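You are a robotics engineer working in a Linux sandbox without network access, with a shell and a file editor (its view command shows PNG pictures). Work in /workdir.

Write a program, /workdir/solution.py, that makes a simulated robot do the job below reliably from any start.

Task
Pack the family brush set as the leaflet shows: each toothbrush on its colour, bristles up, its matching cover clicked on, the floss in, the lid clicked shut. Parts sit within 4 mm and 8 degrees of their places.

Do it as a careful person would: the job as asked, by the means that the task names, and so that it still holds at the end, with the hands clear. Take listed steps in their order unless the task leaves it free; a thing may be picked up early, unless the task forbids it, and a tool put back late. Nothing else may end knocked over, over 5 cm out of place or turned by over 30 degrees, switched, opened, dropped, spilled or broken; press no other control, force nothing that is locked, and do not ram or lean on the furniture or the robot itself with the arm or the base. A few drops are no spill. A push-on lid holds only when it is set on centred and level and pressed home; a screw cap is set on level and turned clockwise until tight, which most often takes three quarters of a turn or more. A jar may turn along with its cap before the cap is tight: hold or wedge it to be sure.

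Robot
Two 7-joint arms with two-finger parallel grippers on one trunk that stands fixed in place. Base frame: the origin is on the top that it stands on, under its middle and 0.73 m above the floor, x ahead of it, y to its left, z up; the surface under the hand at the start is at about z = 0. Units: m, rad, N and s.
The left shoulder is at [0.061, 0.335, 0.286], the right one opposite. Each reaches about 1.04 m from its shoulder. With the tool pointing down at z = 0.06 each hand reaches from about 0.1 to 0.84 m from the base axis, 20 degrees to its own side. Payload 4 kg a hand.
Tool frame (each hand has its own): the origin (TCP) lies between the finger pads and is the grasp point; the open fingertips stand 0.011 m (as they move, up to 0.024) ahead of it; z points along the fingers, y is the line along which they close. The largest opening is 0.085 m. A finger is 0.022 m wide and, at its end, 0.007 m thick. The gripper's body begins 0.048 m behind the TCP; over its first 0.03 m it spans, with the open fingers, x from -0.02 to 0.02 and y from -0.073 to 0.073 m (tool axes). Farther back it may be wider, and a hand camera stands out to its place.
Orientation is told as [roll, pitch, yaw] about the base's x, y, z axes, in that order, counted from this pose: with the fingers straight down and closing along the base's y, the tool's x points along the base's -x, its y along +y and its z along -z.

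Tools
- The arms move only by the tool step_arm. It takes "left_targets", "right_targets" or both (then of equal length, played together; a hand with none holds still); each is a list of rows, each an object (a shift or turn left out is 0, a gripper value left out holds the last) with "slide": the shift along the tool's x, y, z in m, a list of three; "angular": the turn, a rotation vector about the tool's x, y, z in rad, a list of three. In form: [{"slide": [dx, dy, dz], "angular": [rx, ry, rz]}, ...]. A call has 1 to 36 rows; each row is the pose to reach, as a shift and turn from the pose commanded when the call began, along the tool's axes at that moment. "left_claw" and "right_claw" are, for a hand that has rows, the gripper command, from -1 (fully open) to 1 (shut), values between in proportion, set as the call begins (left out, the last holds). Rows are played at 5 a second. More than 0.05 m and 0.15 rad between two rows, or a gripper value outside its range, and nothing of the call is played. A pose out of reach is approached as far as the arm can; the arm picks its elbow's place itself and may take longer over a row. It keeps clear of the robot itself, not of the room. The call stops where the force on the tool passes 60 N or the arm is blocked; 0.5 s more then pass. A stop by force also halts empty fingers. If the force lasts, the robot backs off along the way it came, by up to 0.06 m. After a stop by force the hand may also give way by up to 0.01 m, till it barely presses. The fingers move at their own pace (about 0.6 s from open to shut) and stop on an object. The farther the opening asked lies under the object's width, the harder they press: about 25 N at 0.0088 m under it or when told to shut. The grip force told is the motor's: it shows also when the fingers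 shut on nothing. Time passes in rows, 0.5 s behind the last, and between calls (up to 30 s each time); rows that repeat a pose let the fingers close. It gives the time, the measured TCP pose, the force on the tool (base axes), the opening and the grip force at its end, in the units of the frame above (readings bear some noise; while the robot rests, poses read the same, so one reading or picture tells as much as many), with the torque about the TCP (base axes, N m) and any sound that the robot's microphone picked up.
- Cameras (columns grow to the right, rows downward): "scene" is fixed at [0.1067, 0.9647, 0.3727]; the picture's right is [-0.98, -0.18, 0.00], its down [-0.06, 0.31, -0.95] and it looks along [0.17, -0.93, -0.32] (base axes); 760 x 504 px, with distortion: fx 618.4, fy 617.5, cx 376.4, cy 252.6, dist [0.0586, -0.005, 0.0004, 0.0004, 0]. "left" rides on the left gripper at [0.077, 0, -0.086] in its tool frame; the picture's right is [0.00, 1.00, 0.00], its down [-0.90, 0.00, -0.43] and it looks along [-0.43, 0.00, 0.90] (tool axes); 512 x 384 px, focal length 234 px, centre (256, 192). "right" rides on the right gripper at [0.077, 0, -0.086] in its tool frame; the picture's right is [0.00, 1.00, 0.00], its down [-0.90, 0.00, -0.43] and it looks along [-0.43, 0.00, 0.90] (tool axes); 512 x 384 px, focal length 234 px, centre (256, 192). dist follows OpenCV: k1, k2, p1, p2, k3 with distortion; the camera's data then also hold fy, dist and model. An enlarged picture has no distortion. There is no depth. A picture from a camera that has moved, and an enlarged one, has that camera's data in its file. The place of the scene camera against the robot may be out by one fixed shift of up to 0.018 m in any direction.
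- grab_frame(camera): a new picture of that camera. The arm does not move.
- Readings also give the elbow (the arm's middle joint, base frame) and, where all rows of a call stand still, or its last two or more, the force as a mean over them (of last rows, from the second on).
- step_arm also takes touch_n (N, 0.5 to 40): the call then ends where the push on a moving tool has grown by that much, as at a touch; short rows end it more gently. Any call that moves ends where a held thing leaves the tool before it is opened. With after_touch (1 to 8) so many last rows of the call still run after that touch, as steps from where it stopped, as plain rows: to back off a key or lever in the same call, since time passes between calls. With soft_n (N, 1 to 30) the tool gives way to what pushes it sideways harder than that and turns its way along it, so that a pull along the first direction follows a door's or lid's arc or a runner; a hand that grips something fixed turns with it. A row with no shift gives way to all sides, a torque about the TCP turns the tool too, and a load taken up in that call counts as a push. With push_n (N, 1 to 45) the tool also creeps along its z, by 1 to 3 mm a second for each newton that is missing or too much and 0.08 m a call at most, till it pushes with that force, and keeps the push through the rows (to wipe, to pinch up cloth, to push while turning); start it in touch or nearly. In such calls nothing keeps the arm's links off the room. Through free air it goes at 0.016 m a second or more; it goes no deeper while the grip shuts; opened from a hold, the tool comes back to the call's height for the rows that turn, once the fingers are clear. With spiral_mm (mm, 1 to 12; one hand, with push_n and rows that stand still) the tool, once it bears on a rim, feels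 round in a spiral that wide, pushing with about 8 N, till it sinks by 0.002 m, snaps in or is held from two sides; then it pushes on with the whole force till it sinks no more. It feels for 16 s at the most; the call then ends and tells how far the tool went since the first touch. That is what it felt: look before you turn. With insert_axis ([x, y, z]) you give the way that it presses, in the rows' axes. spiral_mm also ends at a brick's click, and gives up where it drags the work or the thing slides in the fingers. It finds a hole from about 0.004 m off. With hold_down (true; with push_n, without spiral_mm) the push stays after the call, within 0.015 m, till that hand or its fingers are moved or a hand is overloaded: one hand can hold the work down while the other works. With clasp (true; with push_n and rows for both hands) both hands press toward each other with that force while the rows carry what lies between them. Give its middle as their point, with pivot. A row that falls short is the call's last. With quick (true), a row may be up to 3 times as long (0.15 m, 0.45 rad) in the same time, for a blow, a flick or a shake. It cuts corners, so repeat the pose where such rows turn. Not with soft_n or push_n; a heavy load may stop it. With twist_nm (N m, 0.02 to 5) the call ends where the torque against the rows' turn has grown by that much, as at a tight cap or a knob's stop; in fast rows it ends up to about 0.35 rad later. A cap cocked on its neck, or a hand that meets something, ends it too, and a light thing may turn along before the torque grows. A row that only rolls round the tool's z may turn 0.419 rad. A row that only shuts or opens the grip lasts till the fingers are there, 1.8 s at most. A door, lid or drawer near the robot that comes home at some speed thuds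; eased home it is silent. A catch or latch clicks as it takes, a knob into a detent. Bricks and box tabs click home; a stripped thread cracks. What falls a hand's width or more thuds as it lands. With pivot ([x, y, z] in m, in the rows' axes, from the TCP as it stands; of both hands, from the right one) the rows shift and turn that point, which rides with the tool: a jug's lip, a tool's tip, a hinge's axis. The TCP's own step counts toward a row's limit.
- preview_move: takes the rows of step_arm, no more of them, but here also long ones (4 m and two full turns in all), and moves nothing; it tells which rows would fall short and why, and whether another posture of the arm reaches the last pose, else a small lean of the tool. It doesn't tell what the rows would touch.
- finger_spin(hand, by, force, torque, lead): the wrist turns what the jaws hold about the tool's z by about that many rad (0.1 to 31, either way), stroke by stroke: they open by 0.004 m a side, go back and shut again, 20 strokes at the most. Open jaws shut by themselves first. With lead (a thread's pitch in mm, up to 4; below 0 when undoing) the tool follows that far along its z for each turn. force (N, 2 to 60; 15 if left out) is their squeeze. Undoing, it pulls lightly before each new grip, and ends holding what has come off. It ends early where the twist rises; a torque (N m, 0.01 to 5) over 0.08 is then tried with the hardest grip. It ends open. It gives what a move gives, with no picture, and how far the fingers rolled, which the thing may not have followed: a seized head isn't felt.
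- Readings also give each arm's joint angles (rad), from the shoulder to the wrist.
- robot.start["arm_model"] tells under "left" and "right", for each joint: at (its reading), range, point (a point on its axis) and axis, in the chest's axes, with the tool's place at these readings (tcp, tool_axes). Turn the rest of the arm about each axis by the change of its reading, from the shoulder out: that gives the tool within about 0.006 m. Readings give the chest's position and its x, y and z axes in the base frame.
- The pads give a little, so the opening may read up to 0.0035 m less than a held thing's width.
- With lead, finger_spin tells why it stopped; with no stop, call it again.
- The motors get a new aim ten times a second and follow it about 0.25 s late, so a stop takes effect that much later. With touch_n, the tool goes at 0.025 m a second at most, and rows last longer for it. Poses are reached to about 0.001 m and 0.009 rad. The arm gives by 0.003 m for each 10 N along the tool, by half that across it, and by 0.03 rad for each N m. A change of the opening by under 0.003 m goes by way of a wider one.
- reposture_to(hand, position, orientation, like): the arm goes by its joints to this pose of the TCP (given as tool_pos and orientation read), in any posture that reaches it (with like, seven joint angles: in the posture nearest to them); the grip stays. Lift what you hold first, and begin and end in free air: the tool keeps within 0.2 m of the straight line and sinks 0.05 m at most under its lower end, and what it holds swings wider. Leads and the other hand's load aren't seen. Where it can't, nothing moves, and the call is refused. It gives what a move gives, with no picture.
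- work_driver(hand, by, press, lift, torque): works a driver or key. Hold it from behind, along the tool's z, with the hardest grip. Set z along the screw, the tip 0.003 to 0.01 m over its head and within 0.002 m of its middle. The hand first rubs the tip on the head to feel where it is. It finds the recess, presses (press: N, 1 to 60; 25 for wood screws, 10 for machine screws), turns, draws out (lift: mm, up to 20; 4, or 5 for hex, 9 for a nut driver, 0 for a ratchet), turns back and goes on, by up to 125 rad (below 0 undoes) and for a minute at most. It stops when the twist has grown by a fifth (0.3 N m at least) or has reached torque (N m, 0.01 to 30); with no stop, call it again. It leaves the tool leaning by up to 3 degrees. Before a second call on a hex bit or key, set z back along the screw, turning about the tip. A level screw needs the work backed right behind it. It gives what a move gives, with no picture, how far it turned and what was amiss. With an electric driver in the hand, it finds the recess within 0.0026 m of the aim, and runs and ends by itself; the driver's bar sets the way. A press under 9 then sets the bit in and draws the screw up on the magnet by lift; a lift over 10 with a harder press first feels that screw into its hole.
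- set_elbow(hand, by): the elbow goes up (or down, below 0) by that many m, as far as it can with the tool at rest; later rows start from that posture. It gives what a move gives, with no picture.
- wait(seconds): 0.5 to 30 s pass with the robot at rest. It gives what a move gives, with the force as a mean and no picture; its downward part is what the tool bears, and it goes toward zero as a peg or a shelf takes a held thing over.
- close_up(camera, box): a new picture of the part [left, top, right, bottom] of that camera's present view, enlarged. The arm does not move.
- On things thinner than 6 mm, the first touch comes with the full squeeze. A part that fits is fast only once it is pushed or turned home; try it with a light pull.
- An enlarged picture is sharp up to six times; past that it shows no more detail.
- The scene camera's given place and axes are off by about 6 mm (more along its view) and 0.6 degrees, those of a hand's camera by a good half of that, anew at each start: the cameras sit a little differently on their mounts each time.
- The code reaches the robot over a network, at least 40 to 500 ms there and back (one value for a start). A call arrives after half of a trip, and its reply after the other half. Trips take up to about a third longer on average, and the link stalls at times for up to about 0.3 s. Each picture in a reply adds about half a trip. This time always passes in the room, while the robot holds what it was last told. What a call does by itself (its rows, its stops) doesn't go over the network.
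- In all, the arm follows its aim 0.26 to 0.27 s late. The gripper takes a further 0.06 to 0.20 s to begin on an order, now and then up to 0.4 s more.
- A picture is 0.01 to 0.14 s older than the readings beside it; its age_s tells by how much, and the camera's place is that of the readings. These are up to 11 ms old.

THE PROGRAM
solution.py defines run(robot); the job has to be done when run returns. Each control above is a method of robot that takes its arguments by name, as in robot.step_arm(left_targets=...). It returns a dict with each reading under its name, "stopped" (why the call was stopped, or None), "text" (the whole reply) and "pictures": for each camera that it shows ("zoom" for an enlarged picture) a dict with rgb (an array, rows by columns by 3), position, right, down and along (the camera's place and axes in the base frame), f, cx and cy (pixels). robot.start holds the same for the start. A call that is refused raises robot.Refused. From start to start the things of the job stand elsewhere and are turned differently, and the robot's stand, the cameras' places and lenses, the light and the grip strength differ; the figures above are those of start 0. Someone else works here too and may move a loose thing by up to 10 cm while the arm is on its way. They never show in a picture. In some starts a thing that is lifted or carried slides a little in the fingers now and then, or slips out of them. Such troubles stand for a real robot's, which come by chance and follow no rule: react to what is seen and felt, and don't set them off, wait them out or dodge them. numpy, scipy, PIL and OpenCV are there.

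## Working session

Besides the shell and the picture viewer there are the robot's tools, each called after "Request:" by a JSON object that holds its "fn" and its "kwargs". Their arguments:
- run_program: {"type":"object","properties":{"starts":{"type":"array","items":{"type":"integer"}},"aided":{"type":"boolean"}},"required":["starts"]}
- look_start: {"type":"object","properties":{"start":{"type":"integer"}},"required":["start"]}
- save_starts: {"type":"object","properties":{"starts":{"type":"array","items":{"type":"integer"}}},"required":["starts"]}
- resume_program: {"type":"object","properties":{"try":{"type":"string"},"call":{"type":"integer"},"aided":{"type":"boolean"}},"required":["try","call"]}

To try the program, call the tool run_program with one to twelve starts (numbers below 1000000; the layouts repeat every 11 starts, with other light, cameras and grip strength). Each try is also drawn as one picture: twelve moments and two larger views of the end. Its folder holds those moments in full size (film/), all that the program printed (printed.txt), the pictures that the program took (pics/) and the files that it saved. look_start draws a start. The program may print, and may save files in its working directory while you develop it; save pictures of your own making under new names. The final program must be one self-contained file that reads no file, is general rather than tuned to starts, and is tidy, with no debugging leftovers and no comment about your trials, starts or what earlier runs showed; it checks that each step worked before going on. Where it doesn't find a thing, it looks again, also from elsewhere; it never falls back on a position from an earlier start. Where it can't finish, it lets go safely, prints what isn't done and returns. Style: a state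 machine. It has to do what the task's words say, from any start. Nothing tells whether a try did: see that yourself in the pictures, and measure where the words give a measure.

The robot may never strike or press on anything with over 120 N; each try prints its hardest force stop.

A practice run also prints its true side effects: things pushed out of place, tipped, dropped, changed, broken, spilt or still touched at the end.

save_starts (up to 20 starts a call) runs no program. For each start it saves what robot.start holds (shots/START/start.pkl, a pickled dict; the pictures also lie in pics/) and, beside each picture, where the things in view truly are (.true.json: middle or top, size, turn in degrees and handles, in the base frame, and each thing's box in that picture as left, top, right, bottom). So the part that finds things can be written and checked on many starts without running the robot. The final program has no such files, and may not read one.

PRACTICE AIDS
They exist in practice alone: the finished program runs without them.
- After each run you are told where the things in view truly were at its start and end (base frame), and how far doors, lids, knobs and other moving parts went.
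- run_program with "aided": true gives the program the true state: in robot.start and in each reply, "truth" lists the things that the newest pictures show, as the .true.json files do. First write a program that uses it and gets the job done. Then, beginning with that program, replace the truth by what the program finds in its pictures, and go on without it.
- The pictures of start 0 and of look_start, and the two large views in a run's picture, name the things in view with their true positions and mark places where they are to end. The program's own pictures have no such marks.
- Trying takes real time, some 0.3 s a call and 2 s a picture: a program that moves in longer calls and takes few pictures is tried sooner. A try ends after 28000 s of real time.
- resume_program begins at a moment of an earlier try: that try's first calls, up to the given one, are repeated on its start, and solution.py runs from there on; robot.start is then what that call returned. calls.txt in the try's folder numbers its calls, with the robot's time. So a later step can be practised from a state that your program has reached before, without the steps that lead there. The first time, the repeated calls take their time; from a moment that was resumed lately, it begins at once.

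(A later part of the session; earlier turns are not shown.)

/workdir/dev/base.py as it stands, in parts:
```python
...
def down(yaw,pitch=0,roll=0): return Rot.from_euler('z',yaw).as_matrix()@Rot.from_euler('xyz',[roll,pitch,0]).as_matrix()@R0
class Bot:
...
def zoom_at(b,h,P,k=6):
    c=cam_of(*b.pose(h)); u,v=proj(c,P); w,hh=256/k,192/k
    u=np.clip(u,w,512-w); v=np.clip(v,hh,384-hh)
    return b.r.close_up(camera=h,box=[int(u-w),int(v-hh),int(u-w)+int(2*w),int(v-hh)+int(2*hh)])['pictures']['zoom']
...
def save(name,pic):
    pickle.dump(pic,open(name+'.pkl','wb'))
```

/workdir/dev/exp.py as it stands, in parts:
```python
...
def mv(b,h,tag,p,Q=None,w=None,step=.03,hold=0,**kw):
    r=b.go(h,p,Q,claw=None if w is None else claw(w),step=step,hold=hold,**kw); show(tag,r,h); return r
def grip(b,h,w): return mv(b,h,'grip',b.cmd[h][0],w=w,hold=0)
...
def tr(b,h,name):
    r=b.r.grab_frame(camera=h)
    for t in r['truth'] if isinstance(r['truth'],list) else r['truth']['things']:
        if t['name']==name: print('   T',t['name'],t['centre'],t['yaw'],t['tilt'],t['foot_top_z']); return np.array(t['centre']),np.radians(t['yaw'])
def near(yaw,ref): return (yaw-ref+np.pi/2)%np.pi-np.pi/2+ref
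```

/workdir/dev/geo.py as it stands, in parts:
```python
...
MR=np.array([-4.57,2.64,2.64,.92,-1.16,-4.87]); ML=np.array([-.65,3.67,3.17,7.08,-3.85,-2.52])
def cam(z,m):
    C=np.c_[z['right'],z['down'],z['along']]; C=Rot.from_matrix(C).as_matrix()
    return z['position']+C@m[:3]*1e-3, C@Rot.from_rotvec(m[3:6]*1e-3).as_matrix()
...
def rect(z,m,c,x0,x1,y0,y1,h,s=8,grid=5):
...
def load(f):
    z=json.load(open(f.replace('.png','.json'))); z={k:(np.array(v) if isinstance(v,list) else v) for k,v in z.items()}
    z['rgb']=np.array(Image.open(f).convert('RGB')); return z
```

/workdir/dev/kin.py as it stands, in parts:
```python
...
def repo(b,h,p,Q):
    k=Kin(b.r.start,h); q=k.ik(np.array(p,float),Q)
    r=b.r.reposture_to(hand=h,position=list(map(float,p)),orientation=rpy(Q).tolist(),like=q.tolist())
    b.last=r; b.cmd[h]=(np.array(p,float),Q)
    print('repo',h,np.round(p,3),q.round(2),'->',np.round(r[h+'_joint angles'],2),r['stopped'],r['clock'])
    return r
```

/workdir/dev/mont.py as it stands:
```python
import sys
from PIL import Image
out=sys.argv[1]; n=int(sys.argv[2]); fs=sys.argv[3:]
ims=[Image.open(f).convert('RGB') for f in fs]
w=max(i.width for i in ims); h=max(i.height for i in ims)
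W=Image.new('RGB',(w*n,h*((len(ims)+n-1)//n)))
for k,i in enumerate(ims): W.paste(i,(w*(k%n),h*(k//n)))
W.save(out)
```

View /tmp/m.png

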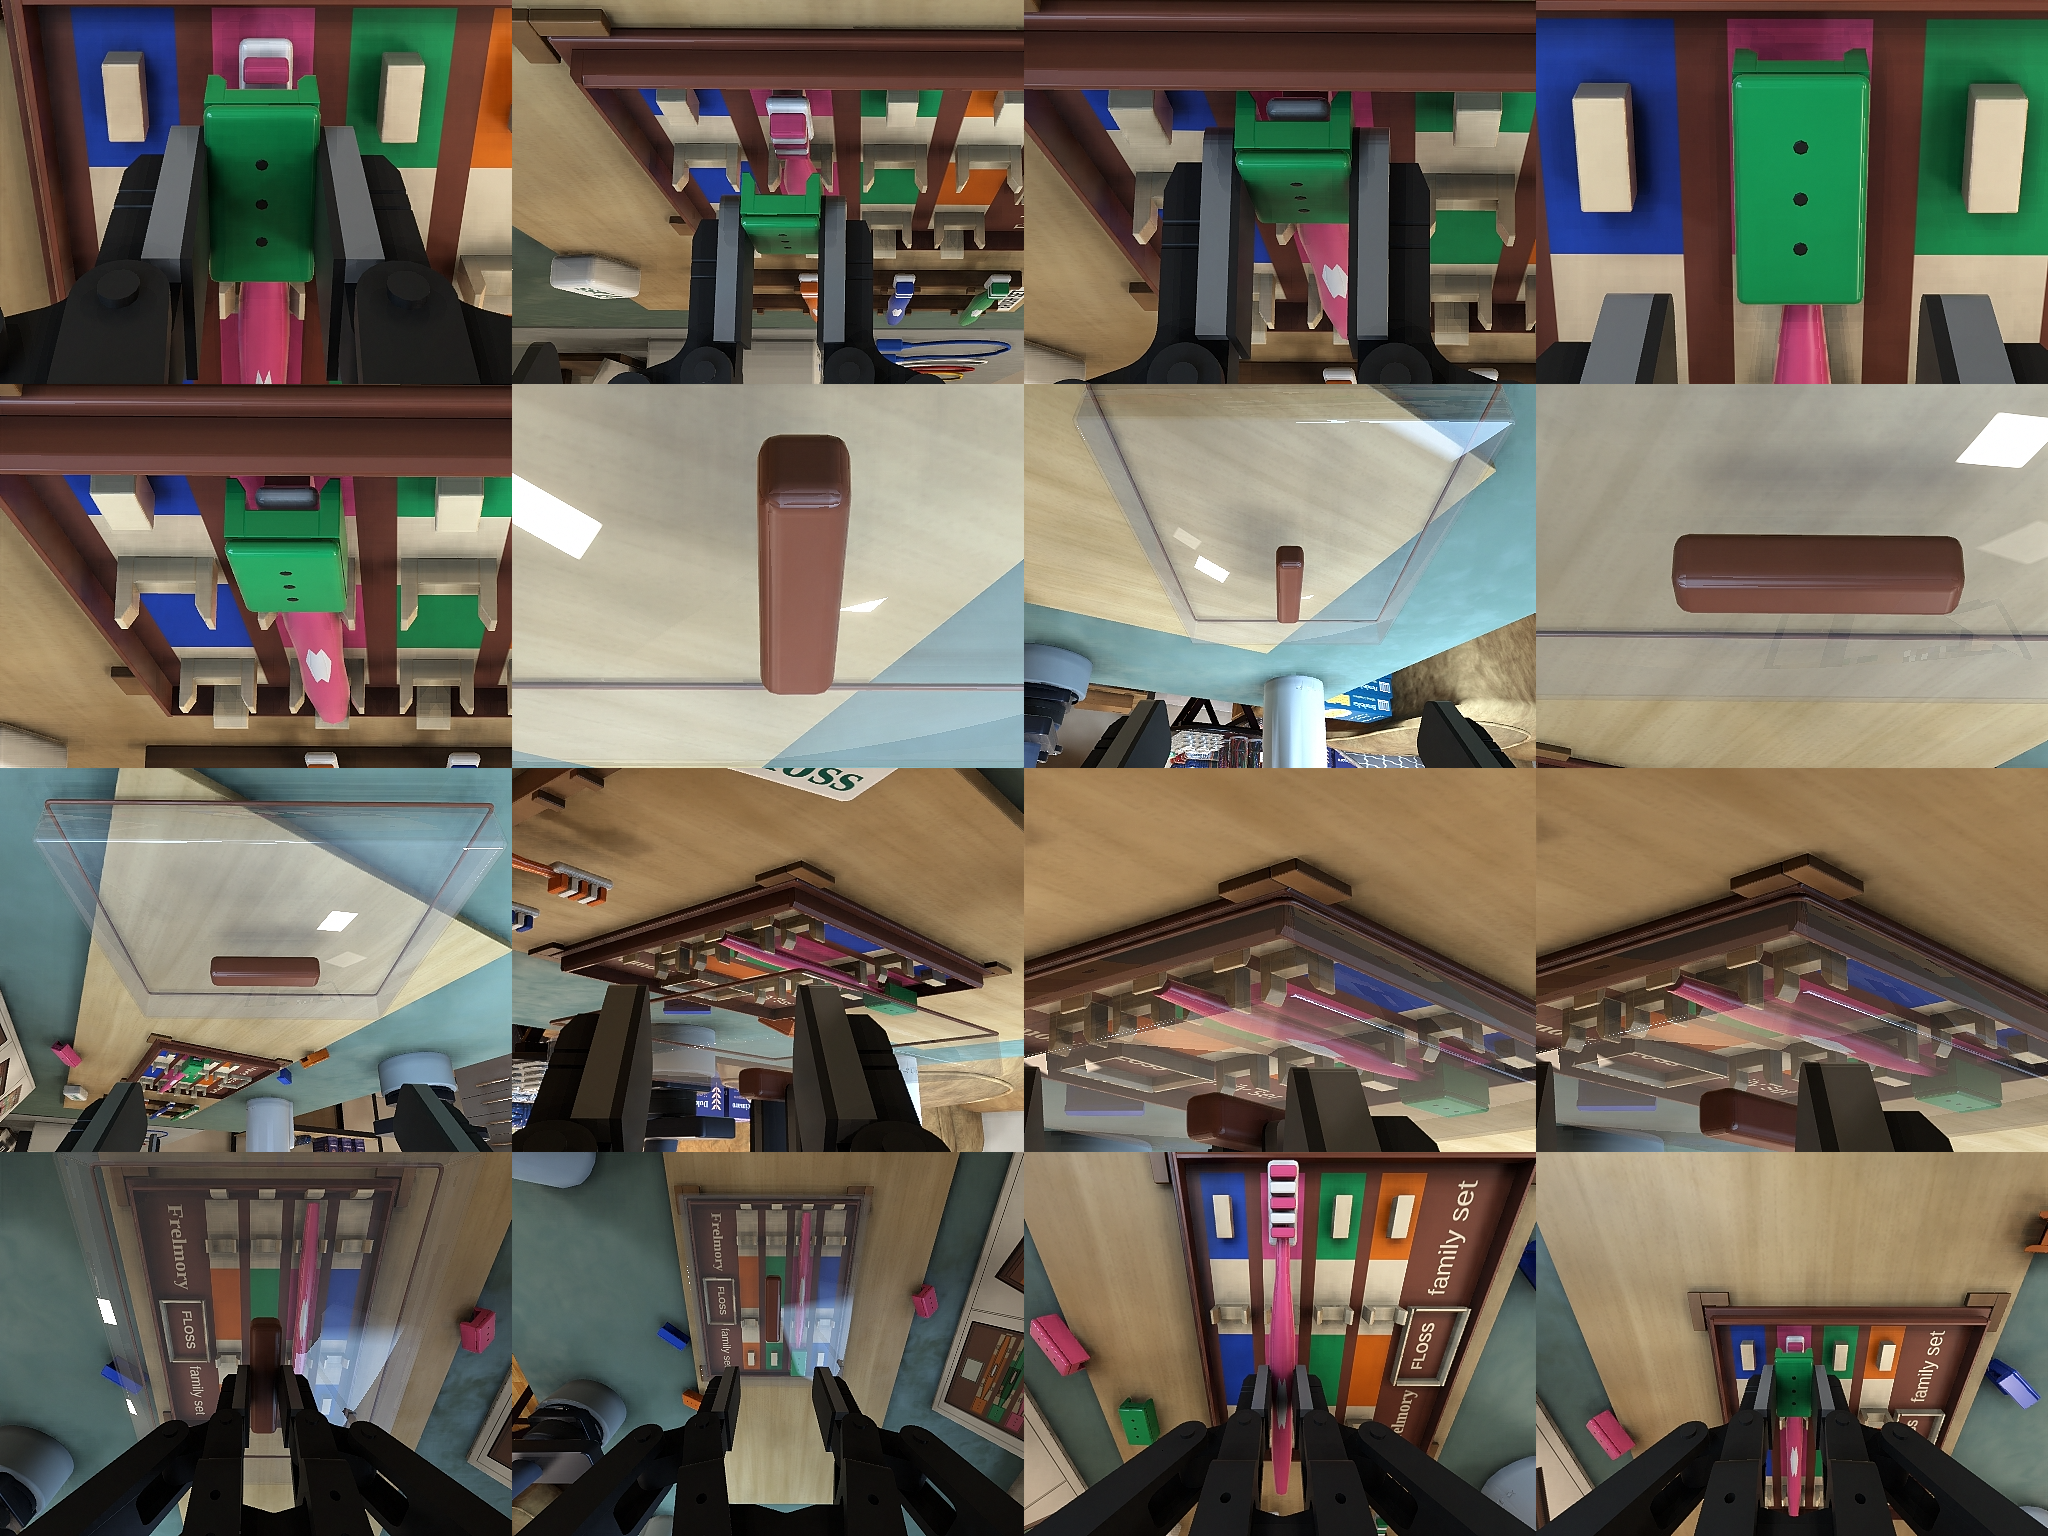

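```bash
cd /workdir; cat >> dev/exp.py <<'EOF'
def prev(b,h,p,Q):
    rows=b.rows(h,[(p,Q)]); p0,Q0=b.cmd[h]
    t=[{'slide':(Q0.T@(a-p0)).tolist(),'angular':Rot.from_matrix(Q0.T@c).as_rotvec().tolist()} for a,c in rows]
    r=b.r.preview_move(**{h+'_targets':t}); print('PREVIEW',{k:v for k,v in r.items()})
EOF
cat dev/base.py dev/kin.py dev/exp.py > solution.py; cat >> solution.py <<'EOF'
def run(robot):
    b=Bot(robot); H=np.pi/2
    repo(b,'left',[0.25,0.68,0.33],down(-1))
    h='right'; Q=down(H,-.3); tip=lambda P,Q:np.array(P)-Q[:,2]*.0237
    repo(b,h,[.28,.25,.15],down(H+.1,-.2))
    prev(b,h,[.215,.43,.04],down(H)); prev(b,h,[.215,.43,.04],Q); prev(b,h,[.14,.36,.04],down(H,-.2))
    mv(b,h,'above',tip([.215,.434,.06],Q),Q,w=.03,hold=1); robot.grab_frame(camera=h)
    mv(b,h,'down',tip([.215,.434,.019],Q),step=.015,hold=1); grip(b,h,0)
    mv(b,h,'lift',tip([.215,.434,.05],Q),step=.015)
    mv(b,h,'carry',tip([.2777,.175,.05],Q),hold=1); tr(b,h,'green toothbrush')
    mv(b,h,'lower',tip([.2777,.175,.019],Q),step=.008,hold=1)
    grip(b,h,.02); mv(b,h,'up',tip([.2777,.175,.08],Q)); tr(b,h,'green toothbrush')
    mv(b,h,'above',[.39,.26,.15],down(-H),w=.04,hold=1)
    c,y=tr(b,h,'green head cover')
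    mv(b,h,'above',[c[0],c[1],.09],down(near(y,-H)),hold=1)
    c,y=tr(b,h,'green head cover')
    mv(b,h,'down',[c[0],c[1],.040],step=.015,hold=1); grip(b,h,0)
    mv(b,h,'lift',[c[0],c[1],.07],step=.015)
    Q=down(-H)
    mv(b,h,'carry',[.2777,.0953,.07],Q,hold=1)
    tr(b,h,'green head cover')
    for z in(.057,.054,.052,.050,.048,.046,.044,.042,.040,.038,.051,.053,.056,.060): mv(b,h,'lower',[.2777,.0953,z],hold=2)
    tr(b,h,'green head cover');tr(b,h,'green toothbrush')
    mv(b,h,'lower',[.2777,.0953,.051],hold=2,step=.005)
    grip(b,h,.024); mv(b,h,'up',[.2777,.0953,.10])
    tr(b,h,'green head cover')
    # flip blue
    mv(b,h,'above',[.17,.10,.13],down(np.radians(-130)),w=.055,hold=1)
    c,y=tr(b,h,'blue head cover'); Q=down(y+H-2*np.pi)
    Q=down(y-H+np.pi*0) if False else down(np.radians(50-180))
    print(Q[:,0])
    mv(b,h,'above',[c[0],c[1],.09],Q,hold=1); zoom_at(b,h,c,5)
    mv(b,h,'down',[c[0],c[1],.005+.0218],step=.015,hold=1); grip(b,h,0)
    mv(b,h,'lift',[c[0],c[1],.07],step=.015); zoom_at(b,h,[c[0],c[1],.053],3)
    mv(b,h,'carry',[.40,.03,.07],down(-2.3))
    Q=down(-2.3,1.05); P=np.array([.40,.03,.0102+.0125])
    mv(b,h,'tilt',P+[0,0,.03]-Q[:,2]*.0173,Q); tr(b,h,'blue head cover')
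    mv(b,h,'down',P+[0,0,.002]-Q[:,2]*.0173,Q,step=.008,hold=1); robot.grab_frame(camera='scene')
    grip(b,h,.05); mv(b,h,'up',b.cmd[h][0]+[0,0,.08]); tr(b,h,'blue head cover')
    mv(b,h,'up',[.38,0,.2],down(-H)); tr(b,h,'blue head cover')
    # leaflet side views
    mv(b,h,'up',[.50,-.16,.25],down(-4.6,-.5),w=.085); robot.grab_frame(camera=h)
    mv(b,h,'up',[.40,-.16,.15],down(-5.2,-.6),w=.085); robot.grab_frame(camera=h)
    mv(b,'left','obs',[.35,.15,.2],down(-H,-1.1),w=.085); robot.grab_frame(camera='left'); zoom_at(b,'left',b.cmd[h][0]+[-.02,-.03,.06],2)
EOF
```

```text
(no output)
```

Request:
{"fn": "run_program", "kwargs": {"starts": [0], "aided": true}}

```text
start 0: the program ran to its end; ended at 103 s after 70 calls; force stops 0; side effects: none; picture: runs/007_start0/film.png
truly, at the start (base frame, m): blue toothbrush middle [0.265, 0.429, 0.026], turned -90.0 degrees; pink toothbrush middle [0.365, 0.429, 0.026], turned -90.0 degrees; green toothbrush middle [0.215, 0.429, 0.026], turned -90.0 degrees; orange toothbrush middle [0.315, 0.429, 0.026], turned -90.0 degrees; floss dispenser middle [0.433, 0.367, 0.019], turned -70.0 degrees; blue head cover middle [0.149, 0.122, 0.01], turned 140.0 degrees; pink head cover middle [0.456, 0.17, 0.015], turned 127.0 degrees; green head cover middle [0.417, 0.235, 0.017], turned 87.0 degrees; orange head cover middle [0.164, 0.023, 0.015], turned 177.0 degrees; brush case lid middle [0.345, -0.161, 0.032], turned 28.0 degrees; brush case middle [0.275, 0.17, 0.019], turned -90.0 degrees; brush set board middle [0.31, 0.17, 0.012], turned -90.0 degrees; brush set leaflet middle [0.606, 0.216, 0.133], turned -87.0 degrees
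truly, at the end (base frame, m): blue toothbrush middle [0.265, 0.429, 0.026], turned -90.0 degrees; pink toothbrush middle [0.365, 0.429, 0.026], turned -90.0 degrees; green toothbrush middle [0.278, 0.17, 0.026], turned -90.0 degrees; orange toothbrush middle [0.315, 0.429, 0.026], turned -90.0 degrees; floss dispenser middle [0.433, 0.367, 0.019], turned -70.0 degrees; blue head cover middle [0.149, 0.122, 0.01], turned 140.0 degrees; pink head cover middle [0.456, 0.17, 0.015], turned 127.0 degrees; green head cover middle [0.417, 0.235, 0.017], turned 87.0 degrees; orange head cover middle [0.164, 0.023, 0.015], turned 177.0 degrees; brush case lid middle [0.345, -0.161, 0.032], turned 28.0 degrees; brush set board middle [0.31, 0.17, 0.012], turned -90.0 degrees; brush case middle [0.275, 0.17, 0.019], turned -90.0 degrees; brush set leaflet middle [0.593, 0.223, 0.133], turned -80.0 degrees
 F [0.0, 0.2, 0.2] w 0.0 19.8  
lower 67.9 [0.5082, 0.1346, 0.1007] [0.136, -0.209, 0.368] F [0.0, -0.3, -0.2] w 0.0 19.9  
   T green head cover [0.417, 0.235, 0.017] 87.0 0 [0.01, 0.024]
   T green toothbrush [0.278, 0.17, 0.026] -90.0 0 [0.02, 0.031]
lower 70.3 [0.5088, 0.1359, 0.0917] [0.136, -0.209, 0.368] F [0.3, 0.2, -0.1] w 0.0 20.1  
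grip 71.7 [0.5088, 0.1358, 0.0917] [0.136, -0.209, 0.368] F [0.5, 0.7, -0.2] w 0.024 0.0  
up 72.9 [0.5022, 0.1261, 0.1398] [0.136, -0.211, 0.368] F [0.3, 0.2, -0.2] w 0.024 0.1  
   T green head cover [0.417, 0.235, 0.017] 87.0 0 [0.01, 0.024]
above 74.8 [0.5251, 0.0483, 0.1503] [0.218, -0.121, -0.134] F [0.5, 0.1, -0.8] w 0.0546 0.1  
   T blue head cover [0.149, 0.122, 0.01] 140.0 90 [0.0, 0.019]
[0.64278761 0.76604444 0.        ]
above 76.7 [0.5241, 0.0283, 0.1033] [0.218, -0.12, -0.131] F [0.4, 0.2, 0.3] w 0.0546 0.1  
down 79.1 [0.5276, 0.0431, 0.0562] [0.215, -0.115, -0.136] F [-20.1, -5.7, 26.1] w 0.0622 12.8  
grip 82.5 [0.5234, 0.051, 0.0583] [0.241, -0.111, -0.117] F [-23.9, 3.3, 28.8] w 0.0002 14.8  
STOP stopped in row 3 (right hand): the held thing left the tool; the commanded pose is now the measured one
lift 83.9 [0.5299, 0.0354, 0.0722] [0.222, -0.122, -0.136] F [0.1, -0.7, 0.6] w 0.0002 19.6 stopped in row 3 (right hand): the held thing left the tool; the commanded pose is now the measured one {'stopped in row 3 (right hand)': 'the held thing left the tool; the commanded pose is now the measured one'}
carry 85.6 [0.5231, 0.0355, 0.0705] [0.228, -0.107, -0.232] F [0.4, 0.0, 0.7] w 0.0002 19.9  
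tilt 86.6 [0.5238, 0.0346, 0.0708] [0.223, -0.052, -0.222] F [0.2, -0.3, -0.9] w 0.0002 19.9  
   T blue head cover [0.149, 0.122, 0.01] 140.0 90 [0.0, 0.019]
down 88.4 [0.533, 0.0333, 0.0652] [0.223, -0.042, -0.21] F [-10.3, -2.6, 3.7] w 0.0002 20.1  
grip 90.5 [0.5324, 0.0334, 0.065] [0.222, -0.044, -0.209] F [-2.3, -0.2, -0.1] w 0.0504 0.1  
up 91.8 [0.4646, 0.0398, 0.0981] [0.227, -0.054, -0.219] F [-0.5, -0.2, 1.0] w 0.0504 0.0  
   T blue head cover [0.149, 0.122, 0.01] 140.0 90 [0.0, 0.019]
up 93.8 [0.439, 0.0424, 0.1211] [0.016, -0.47, 0.0] F [0.1, 0.0, 0.0] w 0.0504 0.0  
   T blue head cover [0.149, 0.122, 0.01] 140.0 90 [0.0, 0.019]
up 95.8 [0.4413, 0.0443, 0.1234] [0.03, -0.47, -0.064] F [0.9, 0.4, -0.5] w 0.085 0.2  
up 97.1 [0.4413, 0.0443, 0.1234] [0.03, -0.47, -0.064] F [-0.7, -0.8, -0.1] w 0.085 0.1  
obs 102.2 [0.3484, 0.1503, 0.1983] [-0.011, -1.098, -1.562] F [-0.2, 0.5, 0.4] w 0.0851 0.1
```

```bash
cd /workdir; R=$(ls -d runs/* | tail -1); cat $R/printed.txt | cut -c1-600 | sed -n '1,45p'; L=($(ls $R/pics/*.png | grep -v 000_)); echo ${L[@]} | sed 's/runs.[0-9]*_start0.pics.//g'; python3 dev/mont.py /tmp/m.png 4 $(ls $R/pics/*zoom.png) $(ls $R/pics/*right.png | tail -4)  $(ls $R/pics/*left.png | tail -1)
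```

```text
repo left [0.25 0.68 0.33] [-1.08  0.21  0.    1.54 -0.    1.39 -1.06] -> [-1.05  0.21  0.03  1.54 -0.    1.38 -1.06] None 5.3
repo right [0.28 0.25 0.15] [ 1.15  0.75 -0.02  1.29 -0.1   0.93 -2.58] -> [ 1.17  0.74  0.01  1.29 -0.13  0.93 -2.56] None 20.0
PREVIEW {'stopped': None, 'text': 'right hand would fall short: row 5 (row 5: joint 4 at its end (1 is at the shoulder); short by 0.044 m and 0.052 rad; no clear posture reaches the last pose from here; it does with the tool turned by [0.524, 0.0, 0.0] rad about the base axes)', 'right hand would fall short': 'row 5 (row 5: joint 4 at its end (1 is at the shoulder); short by 0.044 m and 0.052 rad; no clear posture reaches the last pose from here; it does with the tool turned by [0.524, 0.0, 0.0] rad about the base axes)', 'truth': [{'name': 'blue toothbrush', 'centre': [0.265, 0.429, 0.026], '
PREVIEW {'stopped': None, 'text': 'every row is in reach', 'every row is in reach': '', 'truth': [{'name': 'blue toothbrush', 'centre': [0.265, 0.429, 0.026], 'size': [0.181, 0.012, 0.011], 'yaw': -90.0, 'tilt': 0, 'foot_top_z': [0.02, 0.031]}, {'name': 'pink toothbrush', 'centre': [0.365, 0.429, 0.026], 'size': [0.181, 0.012, 0.011], 'yaw': -90.0, 'tilt': 0, 'foot_top_z': [0.02, 0.031]}, {'name': 'green toothbrush', 'centre': [0.215, 0.429, 0.026], 'size': [0.181, 0.012, 0.011], 'yaw': -90.0, 'tilt': 0, 'foot_top_z': [0.02, 0.031]}, {'name': 'orange toothbrush', 'centre': [0.315, 0.429, 0.026
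PREVIEW {'stopped': None, 'text': "right hand would fall short: row 4, 5 (row 4: the arm would meet the robot's body; short by 0.036 m and 0.017 rad; no clear posture reaches the last pose from here)", 'right hand would fall short': "row 4, 5 (row 4: the arm would meet the robot's body; short by 0.036 m and 0.017 rad; no clear posture reaches the last pose from here)", 'truth': [{'name': 'blue toothbrush', 'centre': [0.265, 0.429, 0.026], 'size': [0.181, 0.012, 0.011], 'yaw': -90.0, 'tilt': 0, 'foot_top_z': [0.02, 0.031]}, {'name': 'pink toothbrush', 'centre': [0.365, 0.429, 0.026], 'size': [0
above 23.3 [0.2145, 0.427, 0.0825] [0.0, -0.298, 1.571] F [0.8, 0.1, 0.7] w 0.0305 0.1  
down 25.3 [0.2151, 0.4273, 0.0415] [0.002, -0.298, 1.571] F [0.6, 0.5, -0.6] w 0.0305 0.1  
grip 26.8 [0.2152, 0.4273, 0.0417] [0.0, -0.298, 1.571] F [0.0, 0.5, -0.7] w 0.0121 24.7  
lift 28.2 [0.215, 0.4274, 0.0736] [0.0, -0.298, 1.571] F [0.0, 0.1, -0.5] w 0.0121 25.1  
carry 31.0 [0.2767, 0.1687, 0.0729] [0.0, -0.298, 1.571] F [-0.5, -1.0, -0.8] w 0.0121 24.6  
   T green toothbrush [0.277, 0.171, 0.057] -90.0 0 [0.051, 0.062]
lower 33.1 [0.2776, 0.1675, 0.0417] [0.0, -0.298, 1.571] F [-0.6, 0.3, 0.3] w 0.0121 25.0  
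grip 34.3 [0.2776, 0.1674, 0.0416] [0.0, -0.298, 1.571] F [-0.5, 0.6, 0.3] w 0.0199 0.1  
up 35.7 [0.2779, 0.1677, 0.102] [0.0, -0.298, 1.571] F [-0.1, 1.4, 0.3] w 0.0199 0.1  
   T green toothbrush [0.278, 0.17, 0.026] -90.0 0 [0.02, 0.031]
above 39.4 [0.3215, 0.2045, 0.1222] [0.145, -0.199, 0.319] F [-0.7, -0.9, -0.3] w 0.0399 0.1  
   T green head cover [0.417, 0.235, 0.017] 87.0 0 [0.01, 0.024]
above 40.7 [0.3229, 0.2059, 0.1196] [0.145, -0.199, 0.318] F [-0.1, 1.1, -0.2] w 0.0399 0.1  
   T green head cover [0.417, 0.235, 0.017] 87.0 0 [0.01, 0.024]
down 42.8 [0.3293, 0.2161, 0.0708] [0.145, -0.198, 0.319] F [0.2, 0.6, 0.7] w 0.0399 0.0  
grip 44.2 [0.3294, 0.2159, 0.0708] [0.145, -0.197, 0.317] F [0.0, -0.2, -0.8] w 0.0 19.7  
lift 45.6 [0.3251, 0.2106, 0.0999] [0.145, -0.199, 0.317] F [0.0, 1.3, 0.6] w 0.0 19.9  
carry 48.0 [0.5062, 0.1317, 0.1097] [0.136, -0.209, 0.368] F [-0.8, -0.2, -0.5] w 0.0 19.9  
   T green head cover [0.417, 0.235, 0.017] 87.0 0 [0.01, 0.024]
lower 49.8 [0.5077, 0.1354, 0.0973] [0.136, -0.209, 0.368] F [0.6, -0.3, -0.1] w 0.0 20.2  
lower 51.2 [0.5078, 0.1353, 0.0946] [0.134, -0.209, 0.368] F [0.0, -0.2, -0.6] w 0.0 20.1  
lower 52.6 [0.5086, 0.1366, 0.0925] [0.136, -0.209, 0.368] F [0.2, 0.5, 0.4] w 0.0 19.9  
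lower 53.9 [0.5087, 0.1365, 0.0903] [0.134, -0.209, 0.368] F [1.1, 0.1, 1.2] w 0.0 19.9  
lower 55.4 [0.5098, 0.1368, 0.0894] [0.134, -0.209, 0.368] F [-0.1, -0.1, 0.9] w 0.0 20.2  
lower 56.7 [0.5099, 0.1366, 0.0871] [0.136, -0.209, 0.368] F [-0.5, -0.2, 0.3] w 0.0 19.9  
lower 58.1 [0.5098, 0.1377, 0.0851] [0.134, -0.209, 0.368] F [0.5, 0.3, 0.0] w 0.0 19.6  
lower 59.5 [0.5106, 0.139, 0.0827] [0.134, -0.209, 0.368] F [-0.2, 0.0, 0.0] w 0.0 19.4  
lower 60.9 [0.5108, 0.139, 0.0805] [0.134, -0.209, 0.368] F [0.2, -0.8, -0.5] w 0.0 20.0  
lower 62.3 [0.5108, 0.1391, 0.0785] [0.134, -0.209, 0.368] F [0.2, 0.2, 0.2] w 0.0 20.1  
lower 63.6 [0.5088, 0.1367, 0.092] [0.136, -0.209, 0.368] F [0.1, -0.4, 0.5] w 0.0 19.9  
lower 65.1 [0.5089, 0.1357, 0.094] [0.136, -0.209, 0.368] F [0.0, 0.1, 0.2] w 0.0 19.3  
lower 66.5 [0.509, 0.1357, 0.0969] [0.136, -0.209, 0.368] F [0.0, 0.2, 0.2] w 0.0 19.8  
lower 67.9 [0.5082, 0.1346, 0.1007] [0.136, -0.209, 0.368] F [0.0, -0.3, -0.2] w 0.0 19.9  
   T green head cover [0.417, 0.235, 0.017] 87.0 0 [0.01, 0.024]
   T green toothbrush [0.278, 0.17, 0.026] -90.0 0 [0.02, 0.031]
lower 70.3 [0.5088, 0.1359, 0.0917] [0.136, -0.209, 0.368] F [0.3, 0.2, -0.1] w 0.0 20.1  
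grip 71.7 [0.5088, 0.1358, 0.0917] [0.136, -0.209, 0.368] F [0.5, 0.7, -0.2] w 0.024 0.0  
up 72.9 [0.5022, 0.1261, 0.1398] [0.136, -0.211, 0.368] F [0.3, 0.2, -0.2] w 0.024 0.1  
   T green head cover [0.417, 0.235, 0.017] 87.0 0 [0.01, 0.024]
above 74.8 [0.5251, 0.0483, 0.1503] [0.218, -0.121, -0.134] F [0.5, 0.1, -0.8] w 0.0546 0.1  
009_right.png 016_right.png 020_right.png 023_right.png 025_right.png 031_right.png 050_right.png 051_right.png 055_right.png 058_right.png 060_zoom.png 065_zoom.png 069_right.png 071_scene.png 074_right.png 077_right.png 079_right.png 081_right.png 084_left.png 085_zoom.png
```

View /tmp/m.png

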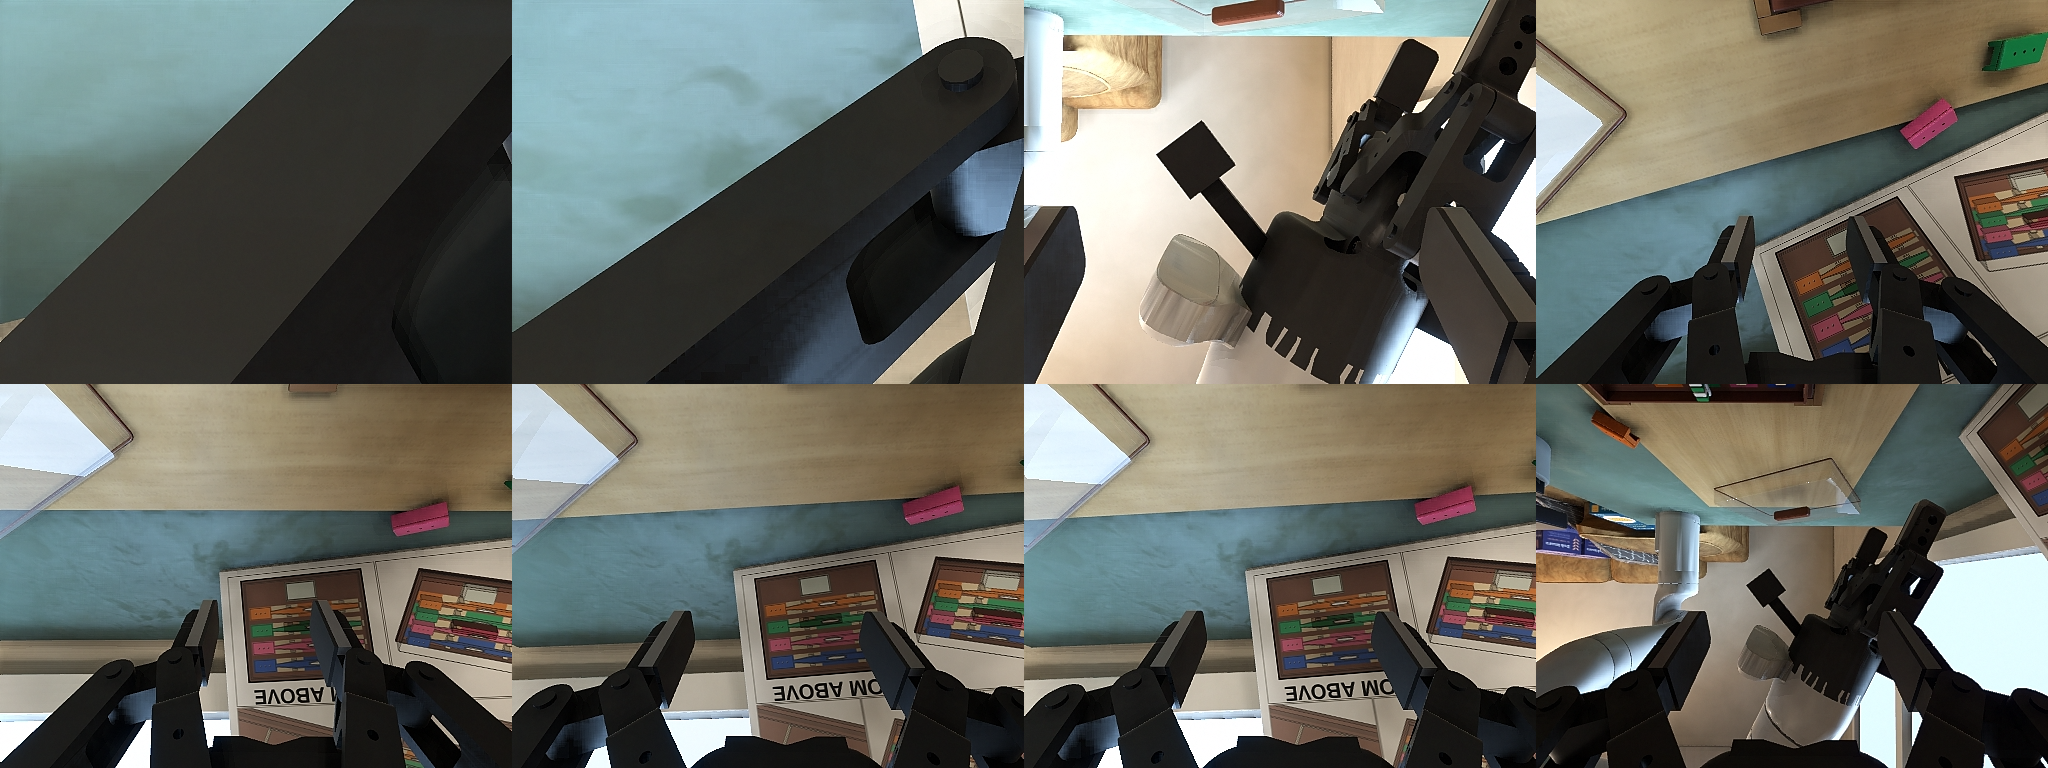

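```bash
cd /workdir; cat > /tmp/a.py <<'EOF'
from geo import *
import math
R='runs/005_start0/pics/'
# brush on rack (left cam), top view
ims=[]
z=load(R+'007_zoom.png'); print(cam(z,ML)[0]*1e3-[365,429,0]); a=rect(z,ML,(365,429),-15,15,-100,-20,31,s=12)
z=load('runs/003_start0/pics/'+sorted(f for f in __import__('os').listdir('runs/003_start0/pics') if f.endswith('png') and '000' not in f)[11]); print(cam(z,ML)[0]*1e3-[365,429,0]); b=rect(z,ML,(365,429),-15,15,-100,-20,31,s=12)
F=sorted(f for f in glob.glob('runs/003_start0/pics/*.png') if '000' not in f)
z=load(F[12]); c=rect(z,ML,(365,429),-25,35,-70,50,25.5,s=8)
z=load(F[13]); d=rect(z,ML,(365,429),-25,35,-20,100,25.5,s=8)
z=load(R+'008_zoom.png'); e=rect(z,ML,(365,429),-55,25,-60,60,20,s=8)
s=pickle.load(open('shots/3/start.pkl','rb'))['pictures']['right']
z=load('runs/006_start0/pics/093_right.png'); f=rect(z,MR,(0,0),-80,240,-160,320,0,s=2,grid=40)
W=Image.new('RGB',(1920,1480))
for im,p in((a,(0,0)),(b,(960,0)),(c,(0,360)),(d,(960,360)),(e,(0,840)),(f,(960,840))): W.paste(Image.fromarray(im),p)
W.save('/tmp/m.png')
EOF
./py /tmp/a.py
```

```text
[  0.25 -60.53 185.01]
[-76.59 -73.23 176.24]
```

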